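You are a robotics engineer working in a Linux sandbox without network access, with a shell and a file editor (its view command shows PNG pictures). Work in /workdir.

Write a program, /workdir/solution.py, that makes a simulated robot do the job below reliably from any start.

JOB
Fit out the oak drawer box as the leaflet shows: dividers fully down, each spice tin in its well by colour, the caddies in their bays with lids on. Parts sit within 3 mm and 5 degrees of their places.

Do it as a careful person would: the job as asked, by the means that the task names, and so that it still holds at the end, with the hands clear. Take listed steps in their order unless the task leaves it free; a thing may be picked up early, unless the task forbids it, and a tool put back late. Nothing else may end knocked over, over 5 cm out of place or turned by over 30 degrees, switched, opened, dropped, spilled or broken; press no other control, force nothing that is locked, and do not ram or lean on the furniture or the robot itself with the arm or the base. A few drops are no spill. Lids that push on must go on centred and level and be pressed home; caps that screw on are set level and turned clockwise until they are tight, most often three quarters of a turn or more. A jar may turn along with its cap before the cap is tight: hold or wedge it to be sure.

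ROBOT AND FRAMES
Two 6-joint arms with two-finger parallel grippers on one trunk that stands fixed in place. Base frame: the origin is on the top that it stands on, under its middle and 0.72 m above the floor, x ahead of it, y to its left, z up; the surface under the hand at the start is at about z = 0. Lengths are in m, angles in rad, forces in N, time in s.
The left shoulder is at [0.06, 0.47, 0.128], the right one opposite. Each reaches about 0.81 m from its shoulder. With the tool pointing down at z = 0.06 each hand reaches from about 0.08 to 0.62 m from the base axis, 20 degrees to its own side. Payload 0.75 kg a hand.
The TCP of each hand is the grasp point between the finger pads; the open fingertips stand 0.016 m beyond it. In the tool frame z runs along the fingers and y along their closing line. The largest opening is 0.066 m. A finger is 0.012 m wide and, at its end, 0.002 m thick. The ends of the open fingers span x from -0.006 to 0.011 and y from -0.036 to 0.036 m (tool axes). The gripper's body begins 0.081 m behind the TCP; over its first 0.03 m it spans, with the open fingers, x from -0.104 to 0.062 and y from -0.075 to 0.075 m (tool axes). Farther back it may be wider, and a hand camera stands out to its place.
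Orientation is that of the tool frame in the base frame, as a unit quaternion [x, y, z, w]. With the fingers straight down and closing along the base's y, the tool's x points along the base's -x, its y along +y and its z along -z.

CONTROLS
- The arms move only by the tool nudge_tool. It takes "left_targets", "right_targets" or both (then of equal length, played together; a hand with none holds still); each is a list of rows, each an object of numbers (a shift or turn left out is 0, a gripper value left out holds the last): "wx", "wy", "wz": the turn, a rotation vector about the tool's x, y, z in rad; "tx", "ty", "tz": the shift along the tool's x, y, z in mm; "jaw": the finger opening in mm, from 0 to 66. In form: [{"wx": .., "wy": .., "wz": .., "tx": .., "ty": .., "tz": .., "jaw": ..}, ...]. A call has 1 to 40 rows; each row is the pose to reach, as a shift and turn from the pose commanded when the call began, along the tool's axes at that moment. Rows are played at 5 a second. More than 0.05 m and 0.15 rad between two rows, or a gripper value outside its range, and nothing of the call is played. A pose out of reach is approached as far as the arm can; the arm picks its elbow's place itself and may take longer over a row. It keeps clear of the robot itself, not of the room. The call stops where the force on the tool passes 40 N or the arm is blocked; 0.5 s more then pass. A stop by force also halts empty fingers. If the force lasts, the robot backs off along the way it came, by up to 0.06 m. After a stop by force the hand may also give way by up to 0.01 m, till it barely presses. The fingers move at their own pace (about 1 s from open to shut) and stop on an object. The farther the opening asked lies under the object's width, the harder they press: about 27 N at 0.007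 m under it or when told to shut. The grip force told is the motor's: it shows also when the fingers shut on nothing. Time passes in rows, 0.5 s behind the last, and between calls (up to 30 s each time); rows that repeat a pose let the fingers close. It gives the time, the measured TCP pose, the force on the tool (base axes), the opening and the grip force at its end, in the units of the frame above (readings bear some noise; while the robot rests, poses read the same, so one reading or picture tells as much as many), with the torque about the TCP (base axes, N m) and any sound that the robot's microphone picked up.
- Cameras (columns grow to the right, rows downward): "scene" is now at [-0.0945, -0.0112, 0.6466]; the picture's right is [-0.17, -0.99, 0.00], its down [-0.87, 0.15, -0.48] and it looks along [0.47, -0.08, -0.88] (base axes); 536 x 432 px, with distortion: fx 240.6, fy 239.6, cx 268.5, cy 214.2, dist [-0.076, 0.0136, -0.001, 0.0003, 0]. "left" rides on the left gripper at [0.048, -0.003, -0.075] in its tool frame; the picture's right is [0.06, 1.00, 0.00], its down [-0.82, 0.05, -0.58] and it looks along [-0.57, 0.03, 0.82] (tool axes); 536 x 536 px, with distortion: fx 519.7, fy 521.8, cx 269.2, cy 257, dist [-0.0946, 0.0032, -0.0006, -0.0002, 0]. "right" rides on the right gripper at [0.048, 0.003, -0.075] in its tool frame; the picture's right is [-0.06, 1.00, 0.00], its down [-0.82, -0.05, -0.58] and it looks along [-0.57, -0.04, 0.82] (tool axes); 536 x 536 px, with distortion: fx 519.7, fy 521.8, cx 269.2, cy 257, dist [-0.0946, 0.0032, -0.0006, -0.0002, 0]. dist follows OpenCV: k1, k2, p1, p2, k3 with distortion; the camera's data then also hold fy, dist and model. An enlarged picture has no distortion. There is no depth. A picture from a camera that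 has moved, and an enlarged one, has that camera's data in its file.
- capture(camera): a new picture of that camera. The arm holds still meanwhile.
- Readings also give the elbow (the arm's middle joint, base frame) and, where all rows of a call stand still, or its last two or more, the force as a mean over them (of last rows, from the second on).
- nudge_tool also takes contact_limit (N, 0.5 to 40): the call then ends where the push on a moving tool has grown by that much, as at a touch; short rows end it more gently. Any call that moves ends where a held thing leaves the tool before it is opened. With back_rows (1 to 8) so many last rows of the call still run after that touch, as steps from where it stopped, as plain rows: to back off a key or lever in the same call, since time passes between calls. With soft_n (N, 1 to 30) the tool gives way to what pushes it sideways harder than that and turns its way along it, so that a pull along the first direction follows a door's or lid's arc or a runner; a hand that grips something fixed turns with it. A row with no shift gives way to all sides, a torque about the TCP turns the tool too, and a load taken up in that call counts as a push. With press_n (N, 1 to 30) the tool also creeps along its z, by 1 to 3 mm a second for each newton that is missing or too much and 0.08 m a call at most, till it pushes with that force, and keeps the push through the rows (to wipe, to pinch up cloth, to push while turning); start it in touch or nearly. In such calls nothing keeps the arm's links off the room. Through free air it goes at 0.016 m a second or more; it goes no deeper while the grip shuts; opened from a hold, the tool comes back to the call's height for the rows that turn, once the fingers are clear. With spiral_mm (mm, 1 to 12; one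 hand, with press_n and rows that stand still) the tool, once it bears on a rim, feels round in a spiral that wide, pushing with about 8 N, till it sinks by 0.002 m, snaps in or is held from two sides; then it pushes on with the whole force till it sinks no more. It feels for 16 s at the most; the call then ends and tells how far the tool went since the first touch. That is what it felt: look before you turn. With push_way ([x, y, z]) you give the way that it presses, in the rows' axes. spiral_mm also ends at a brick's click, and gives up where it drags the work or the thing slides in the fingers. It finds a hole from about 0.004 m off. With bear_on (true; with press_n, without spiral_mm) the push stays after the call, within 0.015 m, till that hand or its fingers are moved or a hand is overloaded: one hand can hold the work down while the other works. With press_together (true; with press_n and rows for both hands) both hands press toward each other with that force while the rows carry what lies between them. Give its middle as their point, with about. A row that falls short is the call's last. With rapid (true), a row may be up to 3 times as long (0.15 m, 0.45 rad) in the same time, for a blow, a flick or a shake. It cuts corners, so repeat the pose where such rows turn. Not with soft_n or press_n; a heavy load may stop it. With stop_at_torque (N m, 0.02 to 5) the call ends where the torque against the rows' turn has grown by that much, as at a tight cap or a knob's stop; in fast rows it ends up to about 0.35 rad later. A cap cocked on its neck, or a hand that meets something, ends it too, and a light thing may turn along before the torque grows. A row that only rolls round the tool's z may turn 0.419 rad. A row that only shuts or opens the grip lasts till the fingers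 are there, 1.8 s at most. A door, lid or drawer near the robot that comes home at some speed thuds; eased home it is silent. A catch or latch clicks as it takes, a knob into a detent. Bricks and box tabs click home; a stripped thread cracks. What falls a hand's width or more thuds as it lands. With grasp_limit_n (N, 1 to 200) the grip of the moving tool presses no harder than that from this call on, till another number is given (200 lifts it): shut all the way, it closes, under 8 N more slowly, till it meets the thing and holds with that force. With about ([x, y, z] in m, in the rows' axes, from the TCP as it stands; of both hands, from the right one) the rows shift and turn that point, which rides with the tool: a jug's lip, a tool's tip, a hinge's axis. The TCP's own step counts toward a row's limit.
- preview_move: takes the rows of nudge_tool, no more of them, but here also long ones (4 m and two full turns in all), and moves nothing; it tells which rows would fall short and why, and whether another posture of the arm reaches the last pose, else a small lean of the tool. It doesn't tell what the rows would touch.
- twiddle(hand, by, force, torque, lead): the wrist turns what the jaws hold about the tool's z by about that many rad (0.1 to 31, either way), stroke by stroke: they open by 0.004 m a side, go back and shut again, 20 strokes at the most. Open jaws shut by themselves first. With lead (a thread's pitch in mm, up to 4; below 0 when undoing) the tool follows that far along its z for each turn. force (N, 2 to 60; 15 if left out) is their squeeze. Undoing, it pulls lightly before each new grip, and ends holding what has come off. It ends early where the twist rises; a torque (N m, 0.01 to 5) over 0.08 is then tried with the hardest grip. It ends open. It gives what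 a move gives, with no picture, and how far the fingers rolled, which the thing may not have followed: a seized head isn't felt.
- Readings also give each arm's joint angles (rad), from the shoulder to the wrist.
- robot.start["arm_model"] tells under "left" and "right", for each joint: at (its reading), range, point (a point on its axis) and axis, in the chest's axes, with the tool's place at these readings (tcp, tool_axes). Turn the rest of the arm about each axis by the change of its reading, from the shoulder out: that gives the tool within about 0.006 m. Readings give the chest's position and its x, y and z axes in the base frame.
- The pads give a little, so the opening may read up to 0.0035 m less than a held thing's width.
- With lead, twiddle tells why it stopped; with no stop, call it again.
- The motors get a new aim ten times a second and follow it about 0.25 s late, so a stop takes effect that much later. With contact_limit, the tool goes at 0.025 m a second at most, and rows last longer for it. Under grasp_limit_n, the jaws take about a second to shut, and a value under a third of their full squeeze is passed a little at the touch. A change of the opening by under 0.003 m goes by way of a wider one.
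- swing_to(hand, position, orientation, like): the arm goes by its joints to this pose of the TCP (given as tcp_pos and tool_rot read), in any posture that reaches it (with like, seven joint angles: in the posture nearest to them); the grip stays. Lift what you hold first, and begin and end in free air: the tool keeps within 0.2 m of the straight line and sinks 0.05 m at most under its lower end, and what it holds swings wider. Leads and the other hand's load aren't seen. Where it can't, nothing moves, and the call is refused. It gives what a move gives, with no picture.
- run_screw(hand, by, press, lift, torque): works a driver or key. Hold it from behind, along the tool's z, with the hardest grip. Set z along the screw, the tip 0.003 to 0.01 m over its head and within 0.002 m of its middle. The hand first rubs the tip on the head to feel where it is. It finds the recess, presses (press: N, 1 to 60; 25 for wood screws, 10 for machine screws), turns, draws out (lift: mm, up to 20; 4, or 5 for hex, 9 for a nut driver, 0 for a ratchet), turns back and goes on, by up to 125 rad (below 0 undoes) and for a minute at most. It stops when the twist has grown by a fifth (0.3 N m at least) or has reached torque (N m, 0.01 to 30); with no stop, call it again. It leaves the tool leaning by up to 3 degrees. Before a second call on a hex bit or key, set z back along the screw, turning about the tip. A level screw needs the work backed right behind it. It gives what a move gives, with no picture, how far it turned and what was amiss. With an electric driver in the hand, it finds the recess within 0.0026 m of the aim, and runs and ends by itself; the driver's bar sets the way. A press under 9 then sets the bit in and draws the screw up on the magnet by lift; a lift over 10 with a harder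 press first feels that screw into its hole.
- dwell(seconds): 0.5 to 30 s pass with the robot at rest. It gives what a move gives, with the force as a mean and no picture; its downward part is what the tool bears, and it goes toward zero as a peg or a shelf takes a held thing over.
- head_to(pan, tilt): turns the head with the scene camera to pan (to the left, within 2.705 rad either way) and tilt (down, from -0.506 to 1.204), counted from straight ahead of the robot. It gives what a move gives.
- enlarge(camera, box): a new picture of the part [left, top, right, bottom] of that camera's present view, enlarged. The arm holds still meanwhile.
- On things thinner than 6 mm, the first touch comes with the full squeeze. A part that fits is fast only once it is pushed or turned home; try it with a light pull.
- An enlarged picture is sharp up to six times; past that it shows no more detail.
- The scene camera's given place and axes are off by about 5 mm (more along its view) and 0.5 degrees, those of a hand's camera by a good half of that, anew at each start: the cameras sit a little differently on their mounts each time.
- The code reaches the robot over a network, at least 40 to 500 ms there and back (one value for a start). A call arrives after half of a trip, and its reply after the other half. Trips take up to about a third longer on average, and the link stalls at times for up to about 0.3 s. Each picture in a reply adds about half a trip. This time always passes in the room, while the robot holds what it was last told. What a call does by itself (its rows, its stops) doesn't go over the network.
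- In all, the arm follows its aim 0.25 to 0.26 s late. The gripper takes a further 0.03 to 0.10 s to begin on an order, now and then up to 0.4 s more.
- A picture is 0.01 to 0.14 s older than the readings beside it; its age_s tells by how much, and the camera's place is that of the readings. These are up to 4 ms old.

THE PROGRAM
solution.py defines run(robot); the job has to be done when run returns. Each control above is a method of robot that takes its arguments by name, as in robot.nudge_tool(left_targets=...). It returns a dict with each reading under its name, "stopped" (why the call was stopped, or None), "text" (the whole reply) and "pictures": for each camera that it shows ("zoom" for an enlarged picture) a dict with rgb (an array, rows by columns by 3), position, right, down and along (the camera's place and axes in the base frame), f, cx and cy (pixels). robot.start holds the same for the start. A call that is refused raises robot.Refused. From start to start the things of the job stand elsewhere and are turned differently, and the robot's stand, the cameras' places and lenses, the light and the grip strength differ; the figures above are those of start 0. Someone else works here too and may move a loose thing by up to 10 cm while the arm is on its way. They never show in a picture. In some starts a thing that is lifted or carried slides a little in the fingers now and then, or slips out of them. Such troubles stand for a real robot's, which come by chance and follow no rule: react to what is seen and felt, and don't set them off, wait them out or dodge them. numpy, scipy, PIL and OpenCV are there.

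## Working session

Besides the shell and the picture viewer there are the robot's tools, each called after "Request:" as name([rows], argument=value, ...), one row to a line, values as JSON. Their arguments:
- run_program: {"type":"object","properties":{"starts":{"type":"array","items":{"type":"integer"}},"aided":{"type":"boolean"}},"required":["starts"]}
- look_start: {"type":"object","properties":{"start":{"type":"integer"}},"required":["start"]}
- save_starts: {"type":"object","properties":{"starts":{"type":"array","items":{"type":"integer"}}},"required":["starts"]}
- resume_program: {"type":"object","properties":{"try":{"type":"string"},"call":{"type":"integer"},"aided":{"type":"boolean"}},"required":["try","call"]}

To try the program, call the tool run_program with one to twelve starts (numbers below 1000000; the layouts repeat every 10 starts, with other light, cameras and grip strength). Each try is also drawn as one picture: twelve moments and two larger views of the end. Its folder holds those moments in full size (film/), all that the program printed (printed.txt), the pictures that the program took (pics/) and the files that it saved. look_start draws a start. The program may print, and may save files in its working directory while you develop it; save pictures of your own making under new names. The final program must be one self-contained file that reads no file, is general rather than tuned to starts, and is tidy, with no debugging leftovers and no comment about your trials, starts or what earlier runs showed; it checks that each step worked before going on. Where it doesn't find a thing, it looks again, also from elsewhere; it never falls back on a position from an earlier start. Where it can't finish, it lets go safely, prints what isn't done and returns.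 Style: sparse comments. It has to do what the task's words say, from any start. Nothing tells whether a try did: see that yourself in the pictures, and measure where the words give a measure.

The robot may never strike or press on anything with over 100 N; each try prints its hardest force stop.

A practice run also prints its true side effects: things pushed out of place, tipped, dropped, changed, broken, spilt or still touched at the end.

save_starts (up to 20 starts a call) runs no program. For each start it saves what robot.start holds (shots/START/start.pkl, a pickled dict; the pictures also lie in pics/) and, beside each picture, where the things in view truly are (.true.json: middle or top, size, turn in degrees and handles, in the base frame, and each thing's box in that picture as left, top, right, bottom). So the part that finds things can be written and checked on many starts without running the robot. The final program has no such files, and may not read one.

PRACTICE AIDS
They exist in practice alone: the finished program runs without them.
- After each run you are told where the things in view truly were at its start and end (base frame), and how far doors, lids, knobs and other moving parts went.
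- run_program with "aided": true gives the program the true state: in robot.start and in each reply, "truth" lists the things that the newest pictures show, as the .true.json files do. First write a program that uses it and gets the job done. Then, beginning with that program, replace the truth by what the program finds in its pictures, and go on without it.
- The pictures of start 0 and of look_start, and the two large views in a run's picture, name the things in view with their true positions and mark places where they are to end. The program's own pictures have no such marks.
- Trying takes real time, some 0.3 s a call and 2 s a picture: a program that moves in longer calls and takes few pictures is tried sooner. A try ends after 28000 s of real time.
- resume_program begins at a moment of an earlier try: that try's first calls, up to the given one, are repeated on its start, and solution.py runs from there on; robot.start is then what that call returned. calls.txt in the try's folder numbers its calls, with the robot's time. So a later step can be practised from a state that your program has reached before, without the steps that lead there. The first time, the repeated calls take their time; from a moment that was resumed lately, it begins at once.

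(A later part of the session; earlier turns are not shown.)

View /workdir/tmp/a.png

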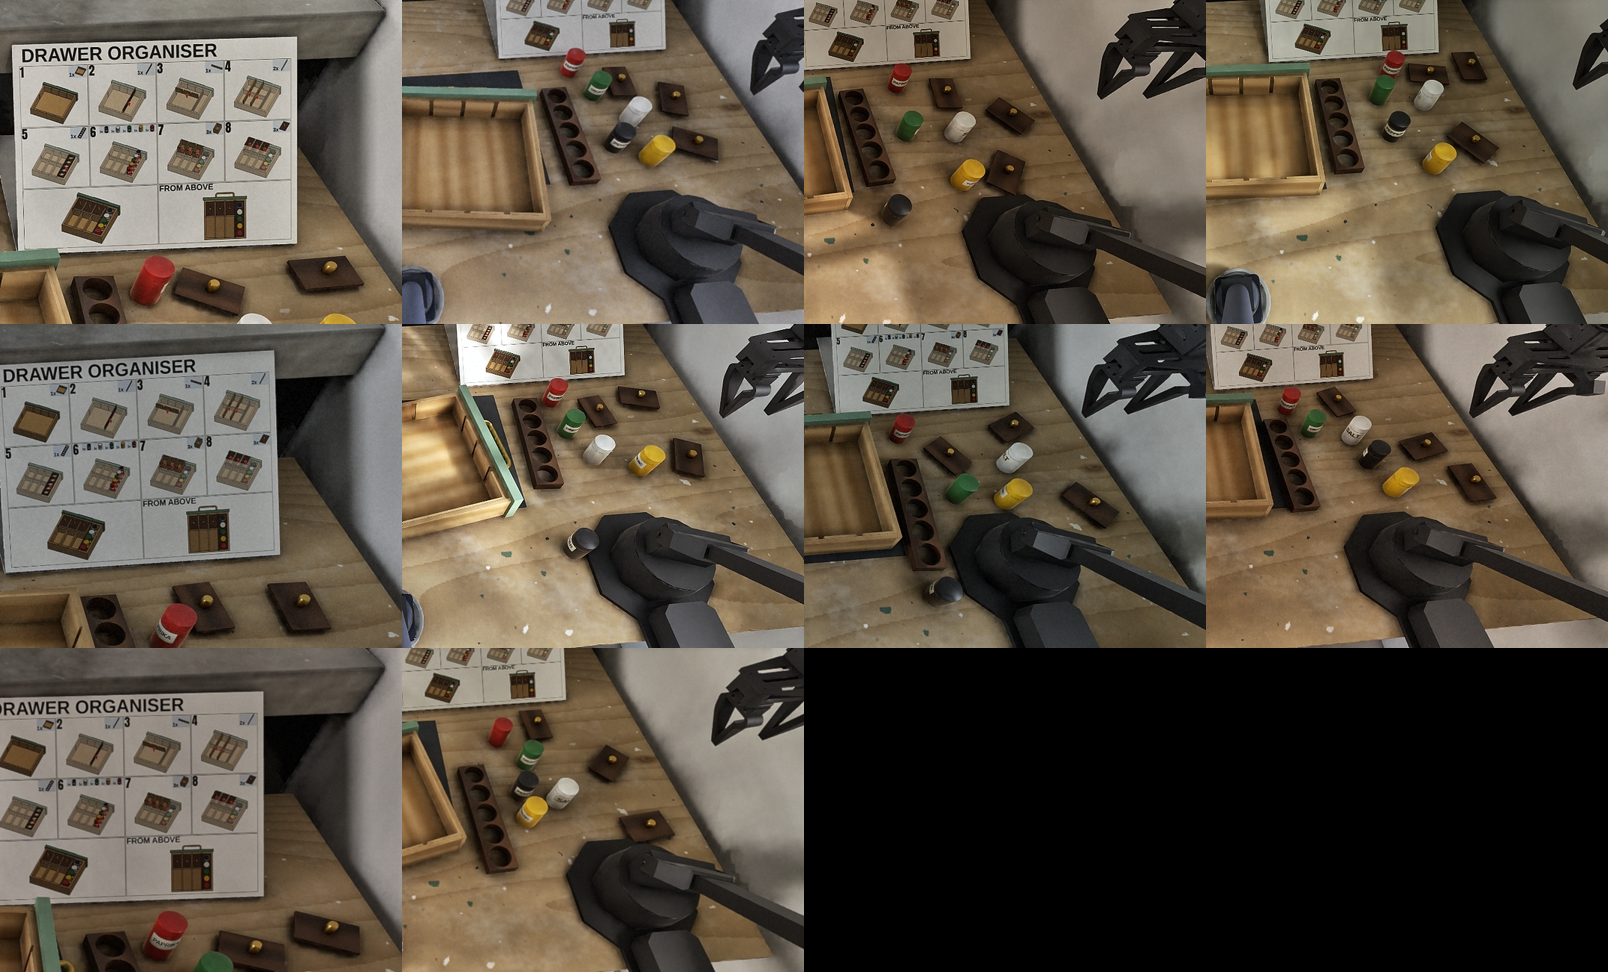

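```bash
cd /workdir; ls; ls src runs | head -80; wc -l src/*.py; cat hooks.py; cat build.sh
```

```text
build.sh
crop.py
dev.py
edit.py
hooks.py
lg.sh
mont.py
p2.sh
pics
pre.py
runs
shots
sm.sh
solution.py
src
start0
tmp
runs:
002_start1
003_start4
004_start0
005_start16
005_start2
005_start5
006_start4
007_start20
007_start21
007_start22
007_start23
007_start24
007_start25
007_start26
007_start27
007_start28
007_start29
008_start0
008_start2
009_start0
009_start2
009_start4
009_start5
010_start4
010_start5
011_start4
012_start4
013_start4
014_start4
015_start4
016_start30
016_start34
017_start34
018_start34
019_start41
019_start43
019_start44
019_start48

src:
a_geom.py
b_vision.py
c_parts.py
d_find.py
e_arm.py
f_world.py
g_plan.py
h_job.py
  143 src/a_geom.py
  356 src/b_vision.py
  148 src/c_parts.py
  110 src/d_find.py
  190 src/e_arm.py
  264 src/f_world.py
  290 src/g_plan.py
  452 src/h_job.py
 1953 total


# ======================= development hooks
import time as _t, pickle as _pk, os as _os, traceback as _tb, copy as _cp
np.set_printoptions(precision=1,suppress=True,linewidth=220)
_S=dict(n=0,t0=_t.time(),rt=0,truth={},log=None,world=None,pics=0,calls=0)
def LOG(*a):
    if _S['log'] is None: _S['log']=open('log.txt','w')
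    print(f"{_S['calls']:4d}",*a,file=_S['log'],flush=True)
def _f(v,k=1000,p=1): return '('+' '.join(f'{x*k:.{p}f}' for x in np.ravel(v))+')'
def _d(d): return _f(d[:3])+_f(d[3:],1/DEG)
class _Rec:
    def __init__(s,r): s.r=r; s.start=r.start; s.Refused=r.Refused
    def __getattr__(s,n):
        def f(**k):
            r=getattr(s.r,n)(**k); _S['calls']+=1; _S['rt']=r.get('time_s',_S['rt']); _S['pics']+=len(r.get('pictures') or ())
            if _t.time()-_S['t0']>1900 or _S.get('tr',0)>9: raise RuntimeError('dev cap')
            if 'out of reach' in r['text']: LOG('SHORT',[l for l in r['text'].split('\n') if 'out of reach' in l][0][-110:])
            if 'time_s' in r and 'left_ft_force' in r: _S['last']=r
            if r.get('truth'): _S['truth']=r['truth']
            if r.get('stopped'): LOG('STOPPED',r['stopped'])
            for l in r['text'].split('\n'):
                if any(w in l.lower() for w in('sound','heard','click','thud','microph')): LOG('SOUND',l[:150])
            return r
        return f
def _wrap(cls,name,before=None,after=None):
    old=getattr(cls,name)
    def f(self,*a,**k):
        x=before(self,*a,**k) if before else None
        r=old(self,*a,**k)
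        if after: after(self,r,x,*a,**k)
        return r
    setattr(cls,name,f)
def _overlay(f):
    ims=[]
    for v,(pic,_) in enumerate(f.views):
        im=np.zeros((536,536,3),np.uint8); im[:pic.height]=pic.rgb
        uv=f.uv+f.normal*(f.J@(f.u-f.origin))[:,None]
        for p,ok,n in zip(uv[f.view==v],f.agrees[f.view==v],f.names[f.view==v]):
            cv2.circle(im,tuple(np.rint(p).astype(int).tolist()),1,((0,255,0) if n in f.unknowns and n!='box' else (0,200,255)) if ok else (255,0,255),-1)
        ims.append(im)
    im=np.hstack(ims); cv2.putText(im,str(_S['n']),(3,16),0,.6,(255,255,0),2)
    cv2.imwrite(f"f{_S['n']:03d}.jpg",im[...,::-1],[1,88])
def _state(w):
    return dict(things={t.name:(t.parent and t.parent.name,t.local,t.done,t.host and t.host.name,t.seat,t.origin) for t in w.things()},arms={a.name:{k:_cp.deepcopy(getattr(a,k)) for k in('q','width','error','slack','camera')} for a in w.arms},tint=w.tint,head=w.head.cam)
def _pic(p): return dict(png=cv2.imencode('.jpg',p.rgb,[1,97])[1],cam=p.cam,focal=p.focal,centre=p.centre,dist=p.dist,tint=p.tint,carrier=p.carrier and p.carrier.name)
def _fit(w,f,t0,views,spreads,effort=1,**k):
    if len(views)==1 and not views[0].carrier and views[0].focal[0]<620 or _S.get('quiet'): return
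    _S['n']+=1
    _pk.dump((_state(w),[_pic(v) for v in views],{x.name:s for x,s in spreads.items()},effort,_S['truth']),open(f"f{_S['n']:03d}.pkl",'wb'))
    if f is None: LOG('   fit',_S['n'],'NONE'); return
    _overlay(f)
    o=[]
    for n,u in f.unknowns.items():
        d=gap(f.poses[n],u.T)
        o.append(n[:5]+(_d(d) if n!='box' else _f(d[:2])+_f(d[5:],1/DEG))+(''if n in('left','right') else '['+' '.join('%d:%.0f'%(f.support(n,v)[0],100*f.support(n,v)[1]) for v in range(len(views)))+' q%.0f]'%(100*f.quality(n))))
    LOG('   fit',_S['n'],' '.join(o),'%.1fs'%(_t.time()-t0))
_wrap(World,'fit',lambda *a,**k:_t.time(),_fit)
def _follow(a,r,x,path,jaw=None,rest=2,anchor=False,**k):
    if rest and VERBOSE: LOG('   ',a.name[0],'MOVE' if anchor else 'move',len(path),'err',_d(gap(a.at(),path[-1])),'q',_f(a.q-a.joints(path[-1]),p=0),'F',_f(_S['last'][a.name+'_ft_force'],1,0),'w%.1f'%(a.width*1e3))
_wrap(Arm,'follow',None,_follow)
_wrap(Arm,'grip',None,lambda a,r,x,jaw,*k:LOG('   ',a.name[0],'grip %.1f -> %.1f  %.0fN'%(jaw*1e3,a.width*1e3,_S['last'][a.name+'_grip_force'])))
def _gs(hold):
    a,g=hold; tip=apply(g.T,[PAD_X,0,TIP])*1e3; return f"{a.name[0].upper()}({tip[0]:.0f},{tip[1]:.0f},{tip[2]:.0f}|{math.degrees(math.asin(g.T[2,0])):.0f})"
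_wrap(Planner,'plan',lambda s,*a:_t.time(),lambda s,r,t0,*a:LOG('PLAN',s.thing.name,_gs(r.first),'' if r.meeting is None else _f(r.meeting[:3,3],p=0)+'%.0f '%(yaw_of(r.meeting)/DEG)+_gs(r.last),'' if r.stop is None else 'STOP'+_f(r.stop[:3,3],p=0),'cost %.1f %.1fs'%(r.cost,_t.time()-t0),'real %.0f robot %.0f'%(_t.time()-_S['t0'],_S['rt'])))
_wrap(Job,'recover',lambda j,thing,tr:_S.update(tr=_S.get('tr',0)+1) or LOG('TROUBLE',thing.name,repr(tr)[:120],[_f(a.at()[:3,3],p=0) for a in j.world.arms]))
_wrap(Job,'pass_stage',None,lambda j,r,x,arm,thing,st,v:LOG('  STAGE',st.gate,'%.0f,%.0f'%v,'ok' if r else 'BLOCKED',_where(j,thing).split('est')[0]))
def _where(j,thing):
    if thing.seat is None or thing.local is None: return ''
    B_=inv(j.box.at()); s='off'+_d(gap(B_@thing.at(),B_@thing.place()))
    c=corners(thing.shape,thing.at()).mean(0); T=[t for t in _S['truth'] or () if np.linalg.norm(np.array(t['centre'])-c)<.02 and 'box' not in t['name']]; B=[t for t in _S['truth'] or () if 'box' in t['name']]
    if T and B:
        t=min(T,key=lambda t:np.linalg.norm(np.array(t['centre'])-c)); b=B[0]; G=shift(*b['centre'][:2],.002)@rz(b['yaw']*DEG)@shift(0,-.0245)
        s+=' est-true'+_f(apply(B_,c)-apply(inv(G),t['centre']))
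    return s
_wrap(Job,'measure',None,lambda j,r,x,arm,thing,*a,**k:LOG('  MEAS',_where(j,thing)))
_wrap(Job,'check',None,lambda j,r,x,things:[LOG('  CHECK',t.name,t.done,_where(j,t)) for t in things])
_wrap(Job,'go_home',None,lambda j,r,x,arm,thing:LOG('  STAGE 0 0,0','ok' if r else 'BLOCKED'))
_wrap(Job,'press',lambda j,t:LOG('PRESS',t.name))
def _bp(w,r,x,thing,views,seeds,spread):
    _S['quiet']=False; LOG('  SEARCH',thing.name,len(seeds),'q%.2f'%r); w.fit(views,{thing:spread(thing)},0)
_wrap(World,'best_pose',lambda *a:_S.update(quiet=True),_bp)
def _truth(w):
    o=[]
    for t in _S['truth'] or ():
        d=min(np.linalg.norm(corners(x.shape,x.at()).mean(0)-t['centre']) for x in w.things())
        if d>.016 and 'box' not in t['name']: o.append(t['name']+_f(t['centre'],p=0)+_f(t['foot_top_z'],p=0)+'%.0f'%(d*1e3))
    return ' UNEXPLAINED '+' '.join(o) if o else ''
_wrap(World,'refresh',None,lambda w,r,x,lost=None:LOG('REFRESH',lost and lost.local is not None and _d(gap(lost.at(),np.eye(4))),'missing',[t.name for t in w.parts if t.local is None],_truth(w)))
_wrap(World,'survey',None,lambda w,r,x:LOG('SURVEY',' '.join(t.name[:3]+_f(t.at()[:3,3],p=0) for t in w.things()),'fix',_d(gap(w.head_fix,np.eye(4))),_truth(w)))
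VERBOSE=True
_run=run
def run(robot):
    try: _run(_Rec(robot))
    except Exception: LOG(_tb.format_exc()); print(_tb.format_exc()[-300:])
    print('real %.0f robot %.0f pics %d calls %d'%(_t.time()-_S['t0'],_S['rt'],_S['pics'],_S['calls']))
#!/bin/sh
cd /workdir; cat src/*.py $@ > solution.py; python -m pyflakes solution.py 2>/dev/null | grep -v "redefinition\|unused" ; python -c "import ast;ast.parse(open('solution.py').read())"; wc -l solution.py
```

```bash
cd /workdir; cat src/h_job.py
```

```text
# ---------------------------------------------------------------- paths

def eased(rows):
    s = np.arange(1, rows + 1) / rows
    return 0.5 * s + 0.25 * (1 - np.cos(math.pi * s))


def line(A, B, step=0.02):
    d = gap(B, A)
    rows = math.ceil(max(np.linalg.norm(d[:3]) / step, np.linalg.norm(d[3:]) / 0.07, 1e-6))
    return [moved(A, d * s) for s in eased(rows)]


def arc(arm, A, B):
    """A level swing about the shoulder that turns the tool the way its wrist allows."""
    qa, qb = arm.joints(A), arm.joints(B)
    if qa is None or qb is None:
        raise Trouble(f"out of the {arm.name} arm's reach")
    yaw = qb[0] - qa[0] - qb[5] + qa[5]
    yaw += wrap(yaw_of(B @ inv(A)) - yaw)
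    tilt = rotvec((rz(-yaw) @ B @ inv(A))[:3, :3])
    wrists = [T[:3, 3] - HAND * T[:3, 2] - SHOULDER[arm.name] for T in (A, B)]
    a, b = [np.array([math.hypot(w[0], w[1]), math.atan2(w[1], w[0]), T[2, 3]]) for w, T in zip(wrists, (A, B))]

    def at(s):
        r, bearing, z = a + (b - a) * s
        R = rz(yaw * s)[:3, :3] @ rot(tilt * s) @ A[:3, :3]
        p = SHOULDER[arm.name] + (r * math.cos(bearing), r * math.sin(bearing), 0) + HAND * R[:, 2]
        return pose((p[0], p[1], z), R)

    steps = np.array([apart(at(s), at(s + 0.1)) for s in np.arange(10) / 10]).max(0) * 10
    return [at(s) for s in eased(max(1, math.ceil(max(steps / (0.022, 0.085)))))]


def hinged(spread, thing):
    """Covariance of a held thing's pose from deviations about the fingertips."""
    x, y, z = thing.local[:3, 3] - (PAD_X, 0, 0.6 * TIP)
    A = np.eye(6)
    A[:3, 3:] = [[0, z, -y], [-z, 0, x], [y, -x, 0]]
    return A @ np.diag(np.square(spread)) @ A.T


# A part goes in by stages, each past a gate: the height (mm) at which it could catch on an edge.
# Waypoints are offsets from its place in the box's axes: x, y, z in mm and a tilt in degrees.
# It passes one edge with room to spare, then leans on that side to pass the opposite one.
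Stage = namedtuple("Stage", "gate waypoints look")


def stages(thing):
    kind = thing.kind
    if kind in ("dark", "cross"):
        k = 1 if thing.grasp.T[1, 3] > -5 * MM else -1
        route = [Stage(54, [(0, 1.2 * k, 61.2, 2.2 * k), (0, 1.2 * k, 53.5, 2.2 * k), (0, -1.8 * k, 53, 2.2 * k),
                            (0, -1.8 * k, 46, 1.0 * k)], True)]
        route += [Stage(19.5, [(0, 0, 22, 0), (0, 0, 14, 0)], False)] * (kind == "cross")
    elif kind == "twin":
        route = [Stage(54, [(1.5, 0, 56.5, 0), (1.5, 0, 49, 0)], False),
                 Stage(40, [(-1.8, 0, 42.5, 0), (-1.8, 0, 35, 0)], True)]
    elif kind == "rack":
        route = [Stage(54, [(-3, 2.5, 62, 2.2), (-3, 2.5, 53.5, 2.2), (-3, -2.5, 53, 2.2), (-3, -2.5, 47, 0.5)], False),
                 Stage(40, [(3, 0, 43, 0), (3, 0, 34, 0)], True)]
    elif kind == "caddy":
        x = 3 * (thing.seat[0, 3] < GROOVES[0] * MM)
        route = [Stage(54, [(x, -3, 58, 0), (x, -3, 47, 0)], False), Stage(40, [(-x, 2.8, 43, 0), (-x, 2.8, 34, 0)], False)]
    elif kind == "tin":
        route = [Stage(22, [(0, 0, 24.5, 0), (0, 0, 17, 0)], False)]
    else:
        route = [Stage(6, [(0, 0, 8.5, 0), (0, 0, 1.5, 0)], True)]
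    return route


# ---------------------------------------------------------------- the job

FINGERTIP = np.array([[0, 0, TIP]])
IN_HAND = np.array([2 * MM, 0.5 * MM, 1.5 * MM, 0.02, 0.04, 0.02])
PECKS = [(0, 0), (0, 0), (0.9, 0.9), (-0.9, -0.9), (0.9, -0.9), (-0.9, 0.9)]


class Job:
    def __init__(self, robot):
        self.world = World(robot)
        self.box = self.world.box

    def travel(self, arm, B, jaw=None, rest=2):
        """Up to cruising height, across, and down to B."""
        held = self.world.held(arm)
        low = corners(held.shape, held.local) if held else FINGERTIP
        A = arm.at()
        up, over = [raised(T, max(0.0, CRUISE - 0.01 - apply(T, low)[:, 2].min())) for T in (A, B)]
        arm.follow(line(A, up, 0.012) + arc(arm, up, over) + line(over, B, 0.012), jaw, rest, rest == 2)

    def park(self, arm):
        """Out of the way, with the hand camera on the box."""
        p = np.array([0.24, SHOULDER[arm.name][1], 0.27])
        bearing = math.atan2(*(self.box.at()[:3, 3] - p)[1::-1])
        H = shift(*p) @ rz(bearing) @ DOWN @ ry(-0.35)
        if max(apart(arm.at(), H)) > 0.05:
            self.travel(arm, H, rest=1)
        if arm.jaw < OPEN and not self.world.held(arm):
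            arm.grip(OPEN, 2)

    def calibrate(self, arm):
        """Finds where the hand camera sits and how the joints are off, from a few views of the box."""
        centre = self.box.at()[:3, 3] + (0, 0, 0.03)
        bearing = math.atan2(*(centre - SHOULDER[arm.name])[1::-1])
        side = math.copysign(1, SHOULDER[arm.name][1])
        shots = []
        for swivel, pitch, jaw in ((-0.6, 0.3, OPEN), (0.0, 0.1, 0.05), (0.6, 0.3, OPEN)):
            for lean, distance in ((0, 0.3), (0.1, 0.32), (0.2, 0.34), (0.3, 0.4)):
                R = rz(bearing + side * swivel) @ DOWN @ ry(-pitch - lean)
                H = shift(*centre) @ R @ pose(-distance * arm.camera[:3, 2] - arm.camera[:3, 3])
                if strain(arm, H) < 0.3:
                    self.travel(arm, raised(H, max(0.0, 0.13 - H[2, 3])), jaw)
                    shots.append((arm.picture(), arm.q, arm.width))
                    break

        def fingers(width):
            return lambda p: [("finger", FINGERS[k], inv(p["camera"]) @ shift(y=k * width / 2), SNUG) for k in (-1, 1)]

        fit = Fit({"camera": Unknown(arm.camera, [2 * MM] * 3 + [0.004] * 3)}, [(p, fingers(w)) for p, _, w in shots])
        if fit.solve(2):
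            arm.camera = fit.poses["camera"]
        good = 0
        for picture, arm.q, arm.width in shots:
            fit = self.world.fit([picture], {arm: arm.spread()}, 3 if good else 8)
            if fit and fit.support()[1] > 0.55:
                self.world.accept(fit)
                good += 1
        self.park(arm)
        return good >= 2

    def look_around(self):
        """Looks for missing things through the hand cameras, and from the head with the arms elsewhere."""
        world = self.world
        for bearing in (-75, -35, 5, 40):
            for arm in world.arms:
                if any(t.local is None for t in world.parts if t not in world.dividers) and not world.held(arm):
                    outward = math.copysign(1, SHOULDER[arm.name][1])
                    self.travel(arm, shift(*SHOULDER[arm.name][:2], 0.26) @ rz(outward * bearing * DEG) @ shift(0.2) @ DOWN)
                    world.find_missing([Overhead(arm.picture())])
                    world.find_missing(world.overview())
        for arm in world.arms:
            self.park(arm)

    def pick(self, arm, thing, grasp):
        world = self.world
        H = thing.at() @ grasp.T
        above = raised(H, max(0.03, 0.112 - H[2, 3]))
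        view = shift(*(above[:3, :3] @ (0.025, 0, -0.03))[:2]) @ above
        if strain(arm, view) == math.inf or clearance(BODY_POINTS, view, world.fixtures) < 0.02:
            view = above
        self.travel(arm, view, OPEN)
        others = sorted((t for t in world.things() if t.parent is None and t not in (thing, self.box, world.stand)),
                        key=lambda t: apart(t.at(), H)[0])[:3]
        fit = world.fit([arm.picture()], {arm: arm.spread(), **{t: t.spread for t in [thing] + others}}, 2)
        if not fit or fit.quality(thing.name) < (0.33 if thing.troubles else 0.42):
            world.refuted.append((thing.kind, thing.at()))
            raise Lost("it is not where it was")
        if thing.troubles % 2 == 0 and any(fit.support(t.name)[0] > 40 and fit.quality(t.name) < 0.25 for t in others):
            raise Trouble("something near it has moved")
        world.accept(fit)
        if thing.parent is None:
            thing.origin = thing.at()
        H = thing.at() @ grasp.T
        above, near = raised(H, above[2, 3] - H[2, 3]), raised(H, 0.03)
        thing.missed.append(H)
        arm.follow(line(arm.at(), above) + line(above, near), grasp.wide)
        arm.settle(near, FINGERTIP, 2 * MM)
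        arm.follow(line(near, H, 0.008))
        self.close(arm, thing, grasp)
        thing.missed.clear()

    def close(self, arm, thing, grasp):
        T = thing.at()
        if apart(arm.at(), T @ grasp.T)[0] > 7 * MM:
            raise Trouble("the fingers met something")
        arm.settle(T @ grasp.T, FINGERTIP, 1.2 * MM, 3)
        arm.grip(max(0.0, grasp.width - 12 * MM), 3)
        if not grasp.holds(arm):
            raise Trouble("the grip missed")
        d = gap(inv(arm.at()) @ T @ grasp.T, np.eye(4)) * (1, 0, 1, 0, 1, 0)
        thing.parent, thing.local = arm, moved(np.eye(4), d) @ inv(grasp.T)
        thing.grasp, thing.failures = copy.copy(grasp), 0

    def measure(self, arm, thing, place):
        """Finds hand, held part and box in the pictures of all three cameras; False if it cannot."""
        world, other = self.world, self.world.other(arm)
        if arm.width < thing.grasp.width and not thing.grasp.holds(arm):
            raise Dropped("it has left the fingers")
        area = np.r_[corners(thing.shape, thing.at(), 0.04), corners(thing.shape, place, 0.04)]
        close_by = apart(other.at(), thing.at())[0] < 0.2
        views = [arm.picture(), world.zoom(area), other.picture(None if close_by else area)]
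        before, best, bar = thing.local, None, 0.33
        for attempt, (slid, pushed, effort) in enumerate(((1, 1, 3), (4, 16, 10), (2, 4, 6))):
            if attempt == 2:
                seeds = [shift(PAD_X, 0, 0.6 * TIP + slide) @ ry(pitch * DEG) @ rz(yaw * DEG) @ shift(-PAD_X, 0, -0.6 * TIP)
                         @ before for pitch in range(-45, 46, 15) for slide in (-0.007, 0, 0.007) for yaw in (-12, 0, 12)]
                world.best_pose(thing, views[:2], seeds, lambda t: hinged(IN_HAND * 3, t))
            spreads = {arm: arm.spread(), other: other.spread(), thing: hinged(IN_HAND * slid, thing),
                       self.box: level(0.3 * MM * pushed, 0.002 * pushed)}
            if thing.host in world.parts:
                spreads[thing.host] = level(0.4 * MM, 0.004)
            fit = world.fit(views, spreads, effort)
            if fit and fit.quality(thing.name) > bar and (fit.support("box")[0] < 60 or fit.quality("box") > 0.45):
                best, bar = fit, fit.quality(thing.name) + 0.05
                if bar > 0.55:
                    break
        thing.local = before
        if best:
            world.accept(best)
            thing.grasp.T = inv(thing.local)
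        return best is not None

    def sight(self, arm, thing, place):
        if not self.measure(arm, thing, place):
            thing.failures += 1
            raise Trouble("lost sight of it or of the box")

    def height(self, thing):
        """How far (mm) the part's highest end is above where it belongs."""
        feet = corners(thing.shape, np.eye(4))[:4]
        return (apply(thing.at(), feet) - apply(thing.place(), feet))[:, 2].max() / MM

    def waypoint(self, thing, x, y, z, tilt):
        axes = self.box.at()[:3, :3]
        return moved(thing.place(), np.r_[axes @ (x, y, z) * MM, axes[:, 0] * tilt * DEG]) @ inv(thing.local)

    def sink(self, arm, thing, H, target):
        """Pushes on gently while the part keeps going down."""
        for extra in (2, 4):
            before = self.height(thing)
            if before < target:
                break
            arm.follow([raised(H, -extra * MM)])
            if self.height(thing) > before - 0.8:
                break

    def pass_stage(self, arm, thing, stage, peck):
        poses = [self.waypoint(thing, x + peck[0], y + peck[1], z, tilt) for x, y, z, tilt in stage.waypoints]
        aligned = raised(poses[0], max(0.0, arm.at()[2, 3] - poses[0][2, 3] - 4 * MM))
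        arm.follow(line(arm.at(), aligned, 0.006) + line(aligned, poses[0], 0.008))
        arm.settle(poses[0], corners(thing.shape, thing.local)[:4], 1.2 * MM)
        arm.follow([H for A, B in zip(poses, poses[1:]) for H in line(A, B, 2 * MM)])
        if thing.kind not in ("tin", "lid"):
            self.sink(arm, thing, poses[-1], stage.gate - 3.5)
        if stage.look or self.height(thing) > stage.gate - 3.2:
            self.measure(arm, thing, thing.place())
        return self.height(thing) < stage.gate - 2

    def go_home(self, arm, thing):
        home = self.waypoint(thing, 0, 0, -2.5, 0)
        aligned = raised(home, max(0.0, arm.at()[2, 3] - home[2, 3] - 2 * MM))
        arm.follow(line(arm.at(), aligned, 0.003) + line(aligned, home, 0.005))
        self.sink(arm, thing, home, 1.2)
        if thing.kind != "lid":
            self.measure(arm, thing, thing.place())
        return self.height(thing) < (1.8 if thing in self.world.dividers else 3)

    def lower_in(self, arm, thing):
        route = stages(thing)
        x, y, z, tilt = route[0].waypoints[0]
        self.travel(arm, self.waypoint(thing, x, y, 72 if thing.kind == "tin" else z + 12, tilt))
        self.sight(arm, thing, thing.place())
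        if not Planner(self.world, thing).still_fits(arm):
            raise Trouble("it has shifted in the fingers")
        for stage in route:
            if not any(self.pass_stage(arm, thing, stage, peck) for peck in PECKS):
                thing.failures += 1
                raise Trouble("it did not go in")
        any(self.go_home(arm, thing) for _ in range(3))

    def set_down(self, arm, thing, T):
        self.travel(arm, raised(T, 0.025) @ inv(thing.local))
        self.measure(arm, thing, T)
        H = raised(T, -2 * MM) @ inv(thing.local)
        arm.follow(line(arm.at(), raised(H, 0.022), 0.006) + line(raised(H, 0.022), H, 0.005))
        thing.stops += 1
        self.let_go(arm, thing, None)

    def let_go(self, arm, thing, parent):
        arm.follow([arm.at()], rest=0)
        thing.put(thing.at(), parent)
        thing.failures = 0
        arm.grip(thing.grasp.loose, 2)
        self.park(arm)

    def hand_over(self, thing, giver, meeting, taker, grasp):
        wide = thing.grasp.wide
        self.travel(giver, meeting @ inv(thing.local))
        view = meeting @ grasp.T @ shift(z=-0.05)
        wait = homeward(taker, view, 0.12)
        self.travel(taker, wait, OPEN)
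        try:
            taker.follow(line(wait, view))
            self.sight(giver, thing, meeting)
            H = thing.at() @ grasp.T
            near = H @ shift(z=-0.035)
            taker.follow(line(taker.at(), near), grasp.wide)
            taker.follow(line(near, H, 0.008))
            self.close(taker, thing, grasp)
        finally:
            free = giver if thing.parent is taker else taker
            free.grip(wide, 3)
            A = free.at()
            B = A @ shift(z=-0.05)
            free.follow(line(A, B, 0.012) + line(B, homeward(free, B, 0.12)), rest=0)
            self.park(free)

    def press(self, thing):
        """Pushes down the higher end of a divider with shut fingers."""
        arm, H = Planner(self.world, thing).pressing()
        self.travel(arm, raised(H, 0.02), 0.0)
        arm.settle(raised(H, 0.02), FINGERTIP, 1.5 * MM)
        arm.follow(line(raised(H, 0.02), raised(H, -0.008 - 0.7 * min(self.height(thing), 12) * MM), 0.003))
        self.park(arm)

    def check(self, things):
        """Looks whether the parts sit at their places."""
        world = self.world
        views = world.views(np.concatenate([corners(t.shape, t.at(), 0.05) for t in things]))
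        for thing in things:
            thing.done, best, bar = False, None, 0.3
            for scale in (1, 4):
                spreads = {thing: level(0.7 * MM, 0.01, 2 * MM, 0.012), self.box: level(0.5 * MM, 0.003)}
                spreads = {x: s * scale ** 2 for x, s in spreads.items()}
                fit = world.fit(views, {**spreads, **{arm: arm.spread() for arm in world.arms}}, 2 * scale)
                if fit and fit.quality(thing.name) > bar:
                    best, bar = fit, fit.quality(thing.name) + 0.05
                    if bar > 0.55:
                        break
            if best:
                world.accept(best)
                distance, angle = apart(thing.at(), thing.place())
                thing.done = distance < 2.8 * MM and angle < 4 * DEG and self.height(thing) < 2.2
            if thing.done:
                top = corners(thing.shape, thing.at())[4:].mean(0) - corners(thing.shape, thing.place())[4:].mean(0)
                swivel = wrap(yaw_of(thing.at()) - yaw_of(thing.place()))
                thing.put(moved(thing.place(), np.r_[top[:2], 0, 0, 0, swivel]), self.box)

    def open_goals(self, thing):
        world = self.world
        if thing.kind == "tin":
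            goals = [(rack, inv(rack.seat) @ PLACES["tin"][world.tins.index(thing)]) for rack in [world.rack] if rack.done]
        elif thing.kind == "lid":
            goals = [(caddy, shift(z=48 * MM)) for caddy in world.caddies if caddy.done]
        else:
            goals = [(self.box, seat) for seat in PLACES[thing.kind]]
        taken = [t.at() for t in world.parts if t.done and t.kind == thing.kind]
        return [(host, seat) for host, seat in goals if all(apart(host.at() @ seat, T)[0] > 0.01 for T in taken)]

    def fit_part(self, thing):
        """Takes a part one step on: into its place, or into a better grip."""
        plan = Planner(self.world, thing).plan(self.open_goals(thing))
        arm, grasp = plan.first
        if thing.parent is not arm:
            self.pick(arm, thing, grasp)
        if plan.meeting is not None:
            self.hand_over(thing, arm, plan.meeting, *plan.last)
            arm = plan.last[0]
        if plan.stop is not None:
            self.set_down(arm, thing, plan.stop)
        if plan.goal is not None:
            thing.host, thing.seat = plan.goal
            self.lower_in(arm, thing)
            self.let_go(arm, thing, self.box)
            self.check([thing])
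            for _ in range(3):
                if not thing.done and thing in self.world.dividers and self.height(thing) < 18:
                    self.press(thing)
                    self.check([thing])

    def recover(self, thing, trouble):
        world = self.world
        if isinstance(trouble, Dropped):
            thing.put(thing.at())
        for arm in world.arms:
            if not world.held(arm) and arm.jaw < arm.width - MM:
                arm.grip(min(OPEN, arm.width + 8 * MM), 3)
            self.park(arm)
        world.refresh(thing if isinstance(trouble, Lost) and thing.local is not None else None)
        self.look_around()

    def complete(self, thing):
        trouble = None
        for _ in range(12):
            try:
                if trouble:
                    self.recover(thing, trouble)
                    trouble = None
                if thing.done or thing.local is None or not self.open_goals(thing):
                    return
                self.fit_part(thing)
            except Trouble as new_trouble:
                trouble = new_trouble
                thing.troubles += 1
                print(f"{thing.name}: {trouble}")

    def begin(self):
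        world = self.world
        for x, y in ((0.2, 0.517), (0.3, 0.55), (0.24, 0.45)):
            for arm in world.arms:
                arm.swing(shift(x, math.copysign(y, SHOULDER[arm.name][1]), 0.26) @ DOWN)
            try:
                world.survey()
                break
            except Trouble as trouble:
                print(trouble)
        else:
            raise Trouble("the kit was not found")
        for arm in world.arms:
            if not any(self.calibrate(arm) for _ in range(2)):
                raise Trouble(f"the {arm.name} hand camera did not make out the box")
        self.look_around()

    def fit_out(self):
        world = self.world
        for _ in range(3):
            for thing in world.parts:
                self.complete(thing)
                if thing in world.dividers and not thing.done:
                    return
            for group in (world.tins, world.lids):
                if any(t.done for t in group):
                    self.check([t for t in group if t.done])
            if all(t.done for t in world.parts):
                return

    def finish(self):
        """Puts back whatever is still held and clears the hands."""
        for arm in self.world.arms:
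            thing = self.world.held(arm)
            try:
                if thing:
                    self.set_down(arm, thing, thing.origin)
                elif self.box.local is not None:
                    self.park(arm)
            except Trouble as trouble:
                print(f"{arm.name} arm: {trouble}")


def run(robot):
    job = Job(robot)
    try:
        job.begin()
        job.fit_out()
    except Trouble as trouble:
        print(trouble)
    job.finish()
    left = [t.name for t in job.world.parts if not t.done]
    print("Not done: " + ", ".join(left) if left else "The drawer box is fitted out.")
```

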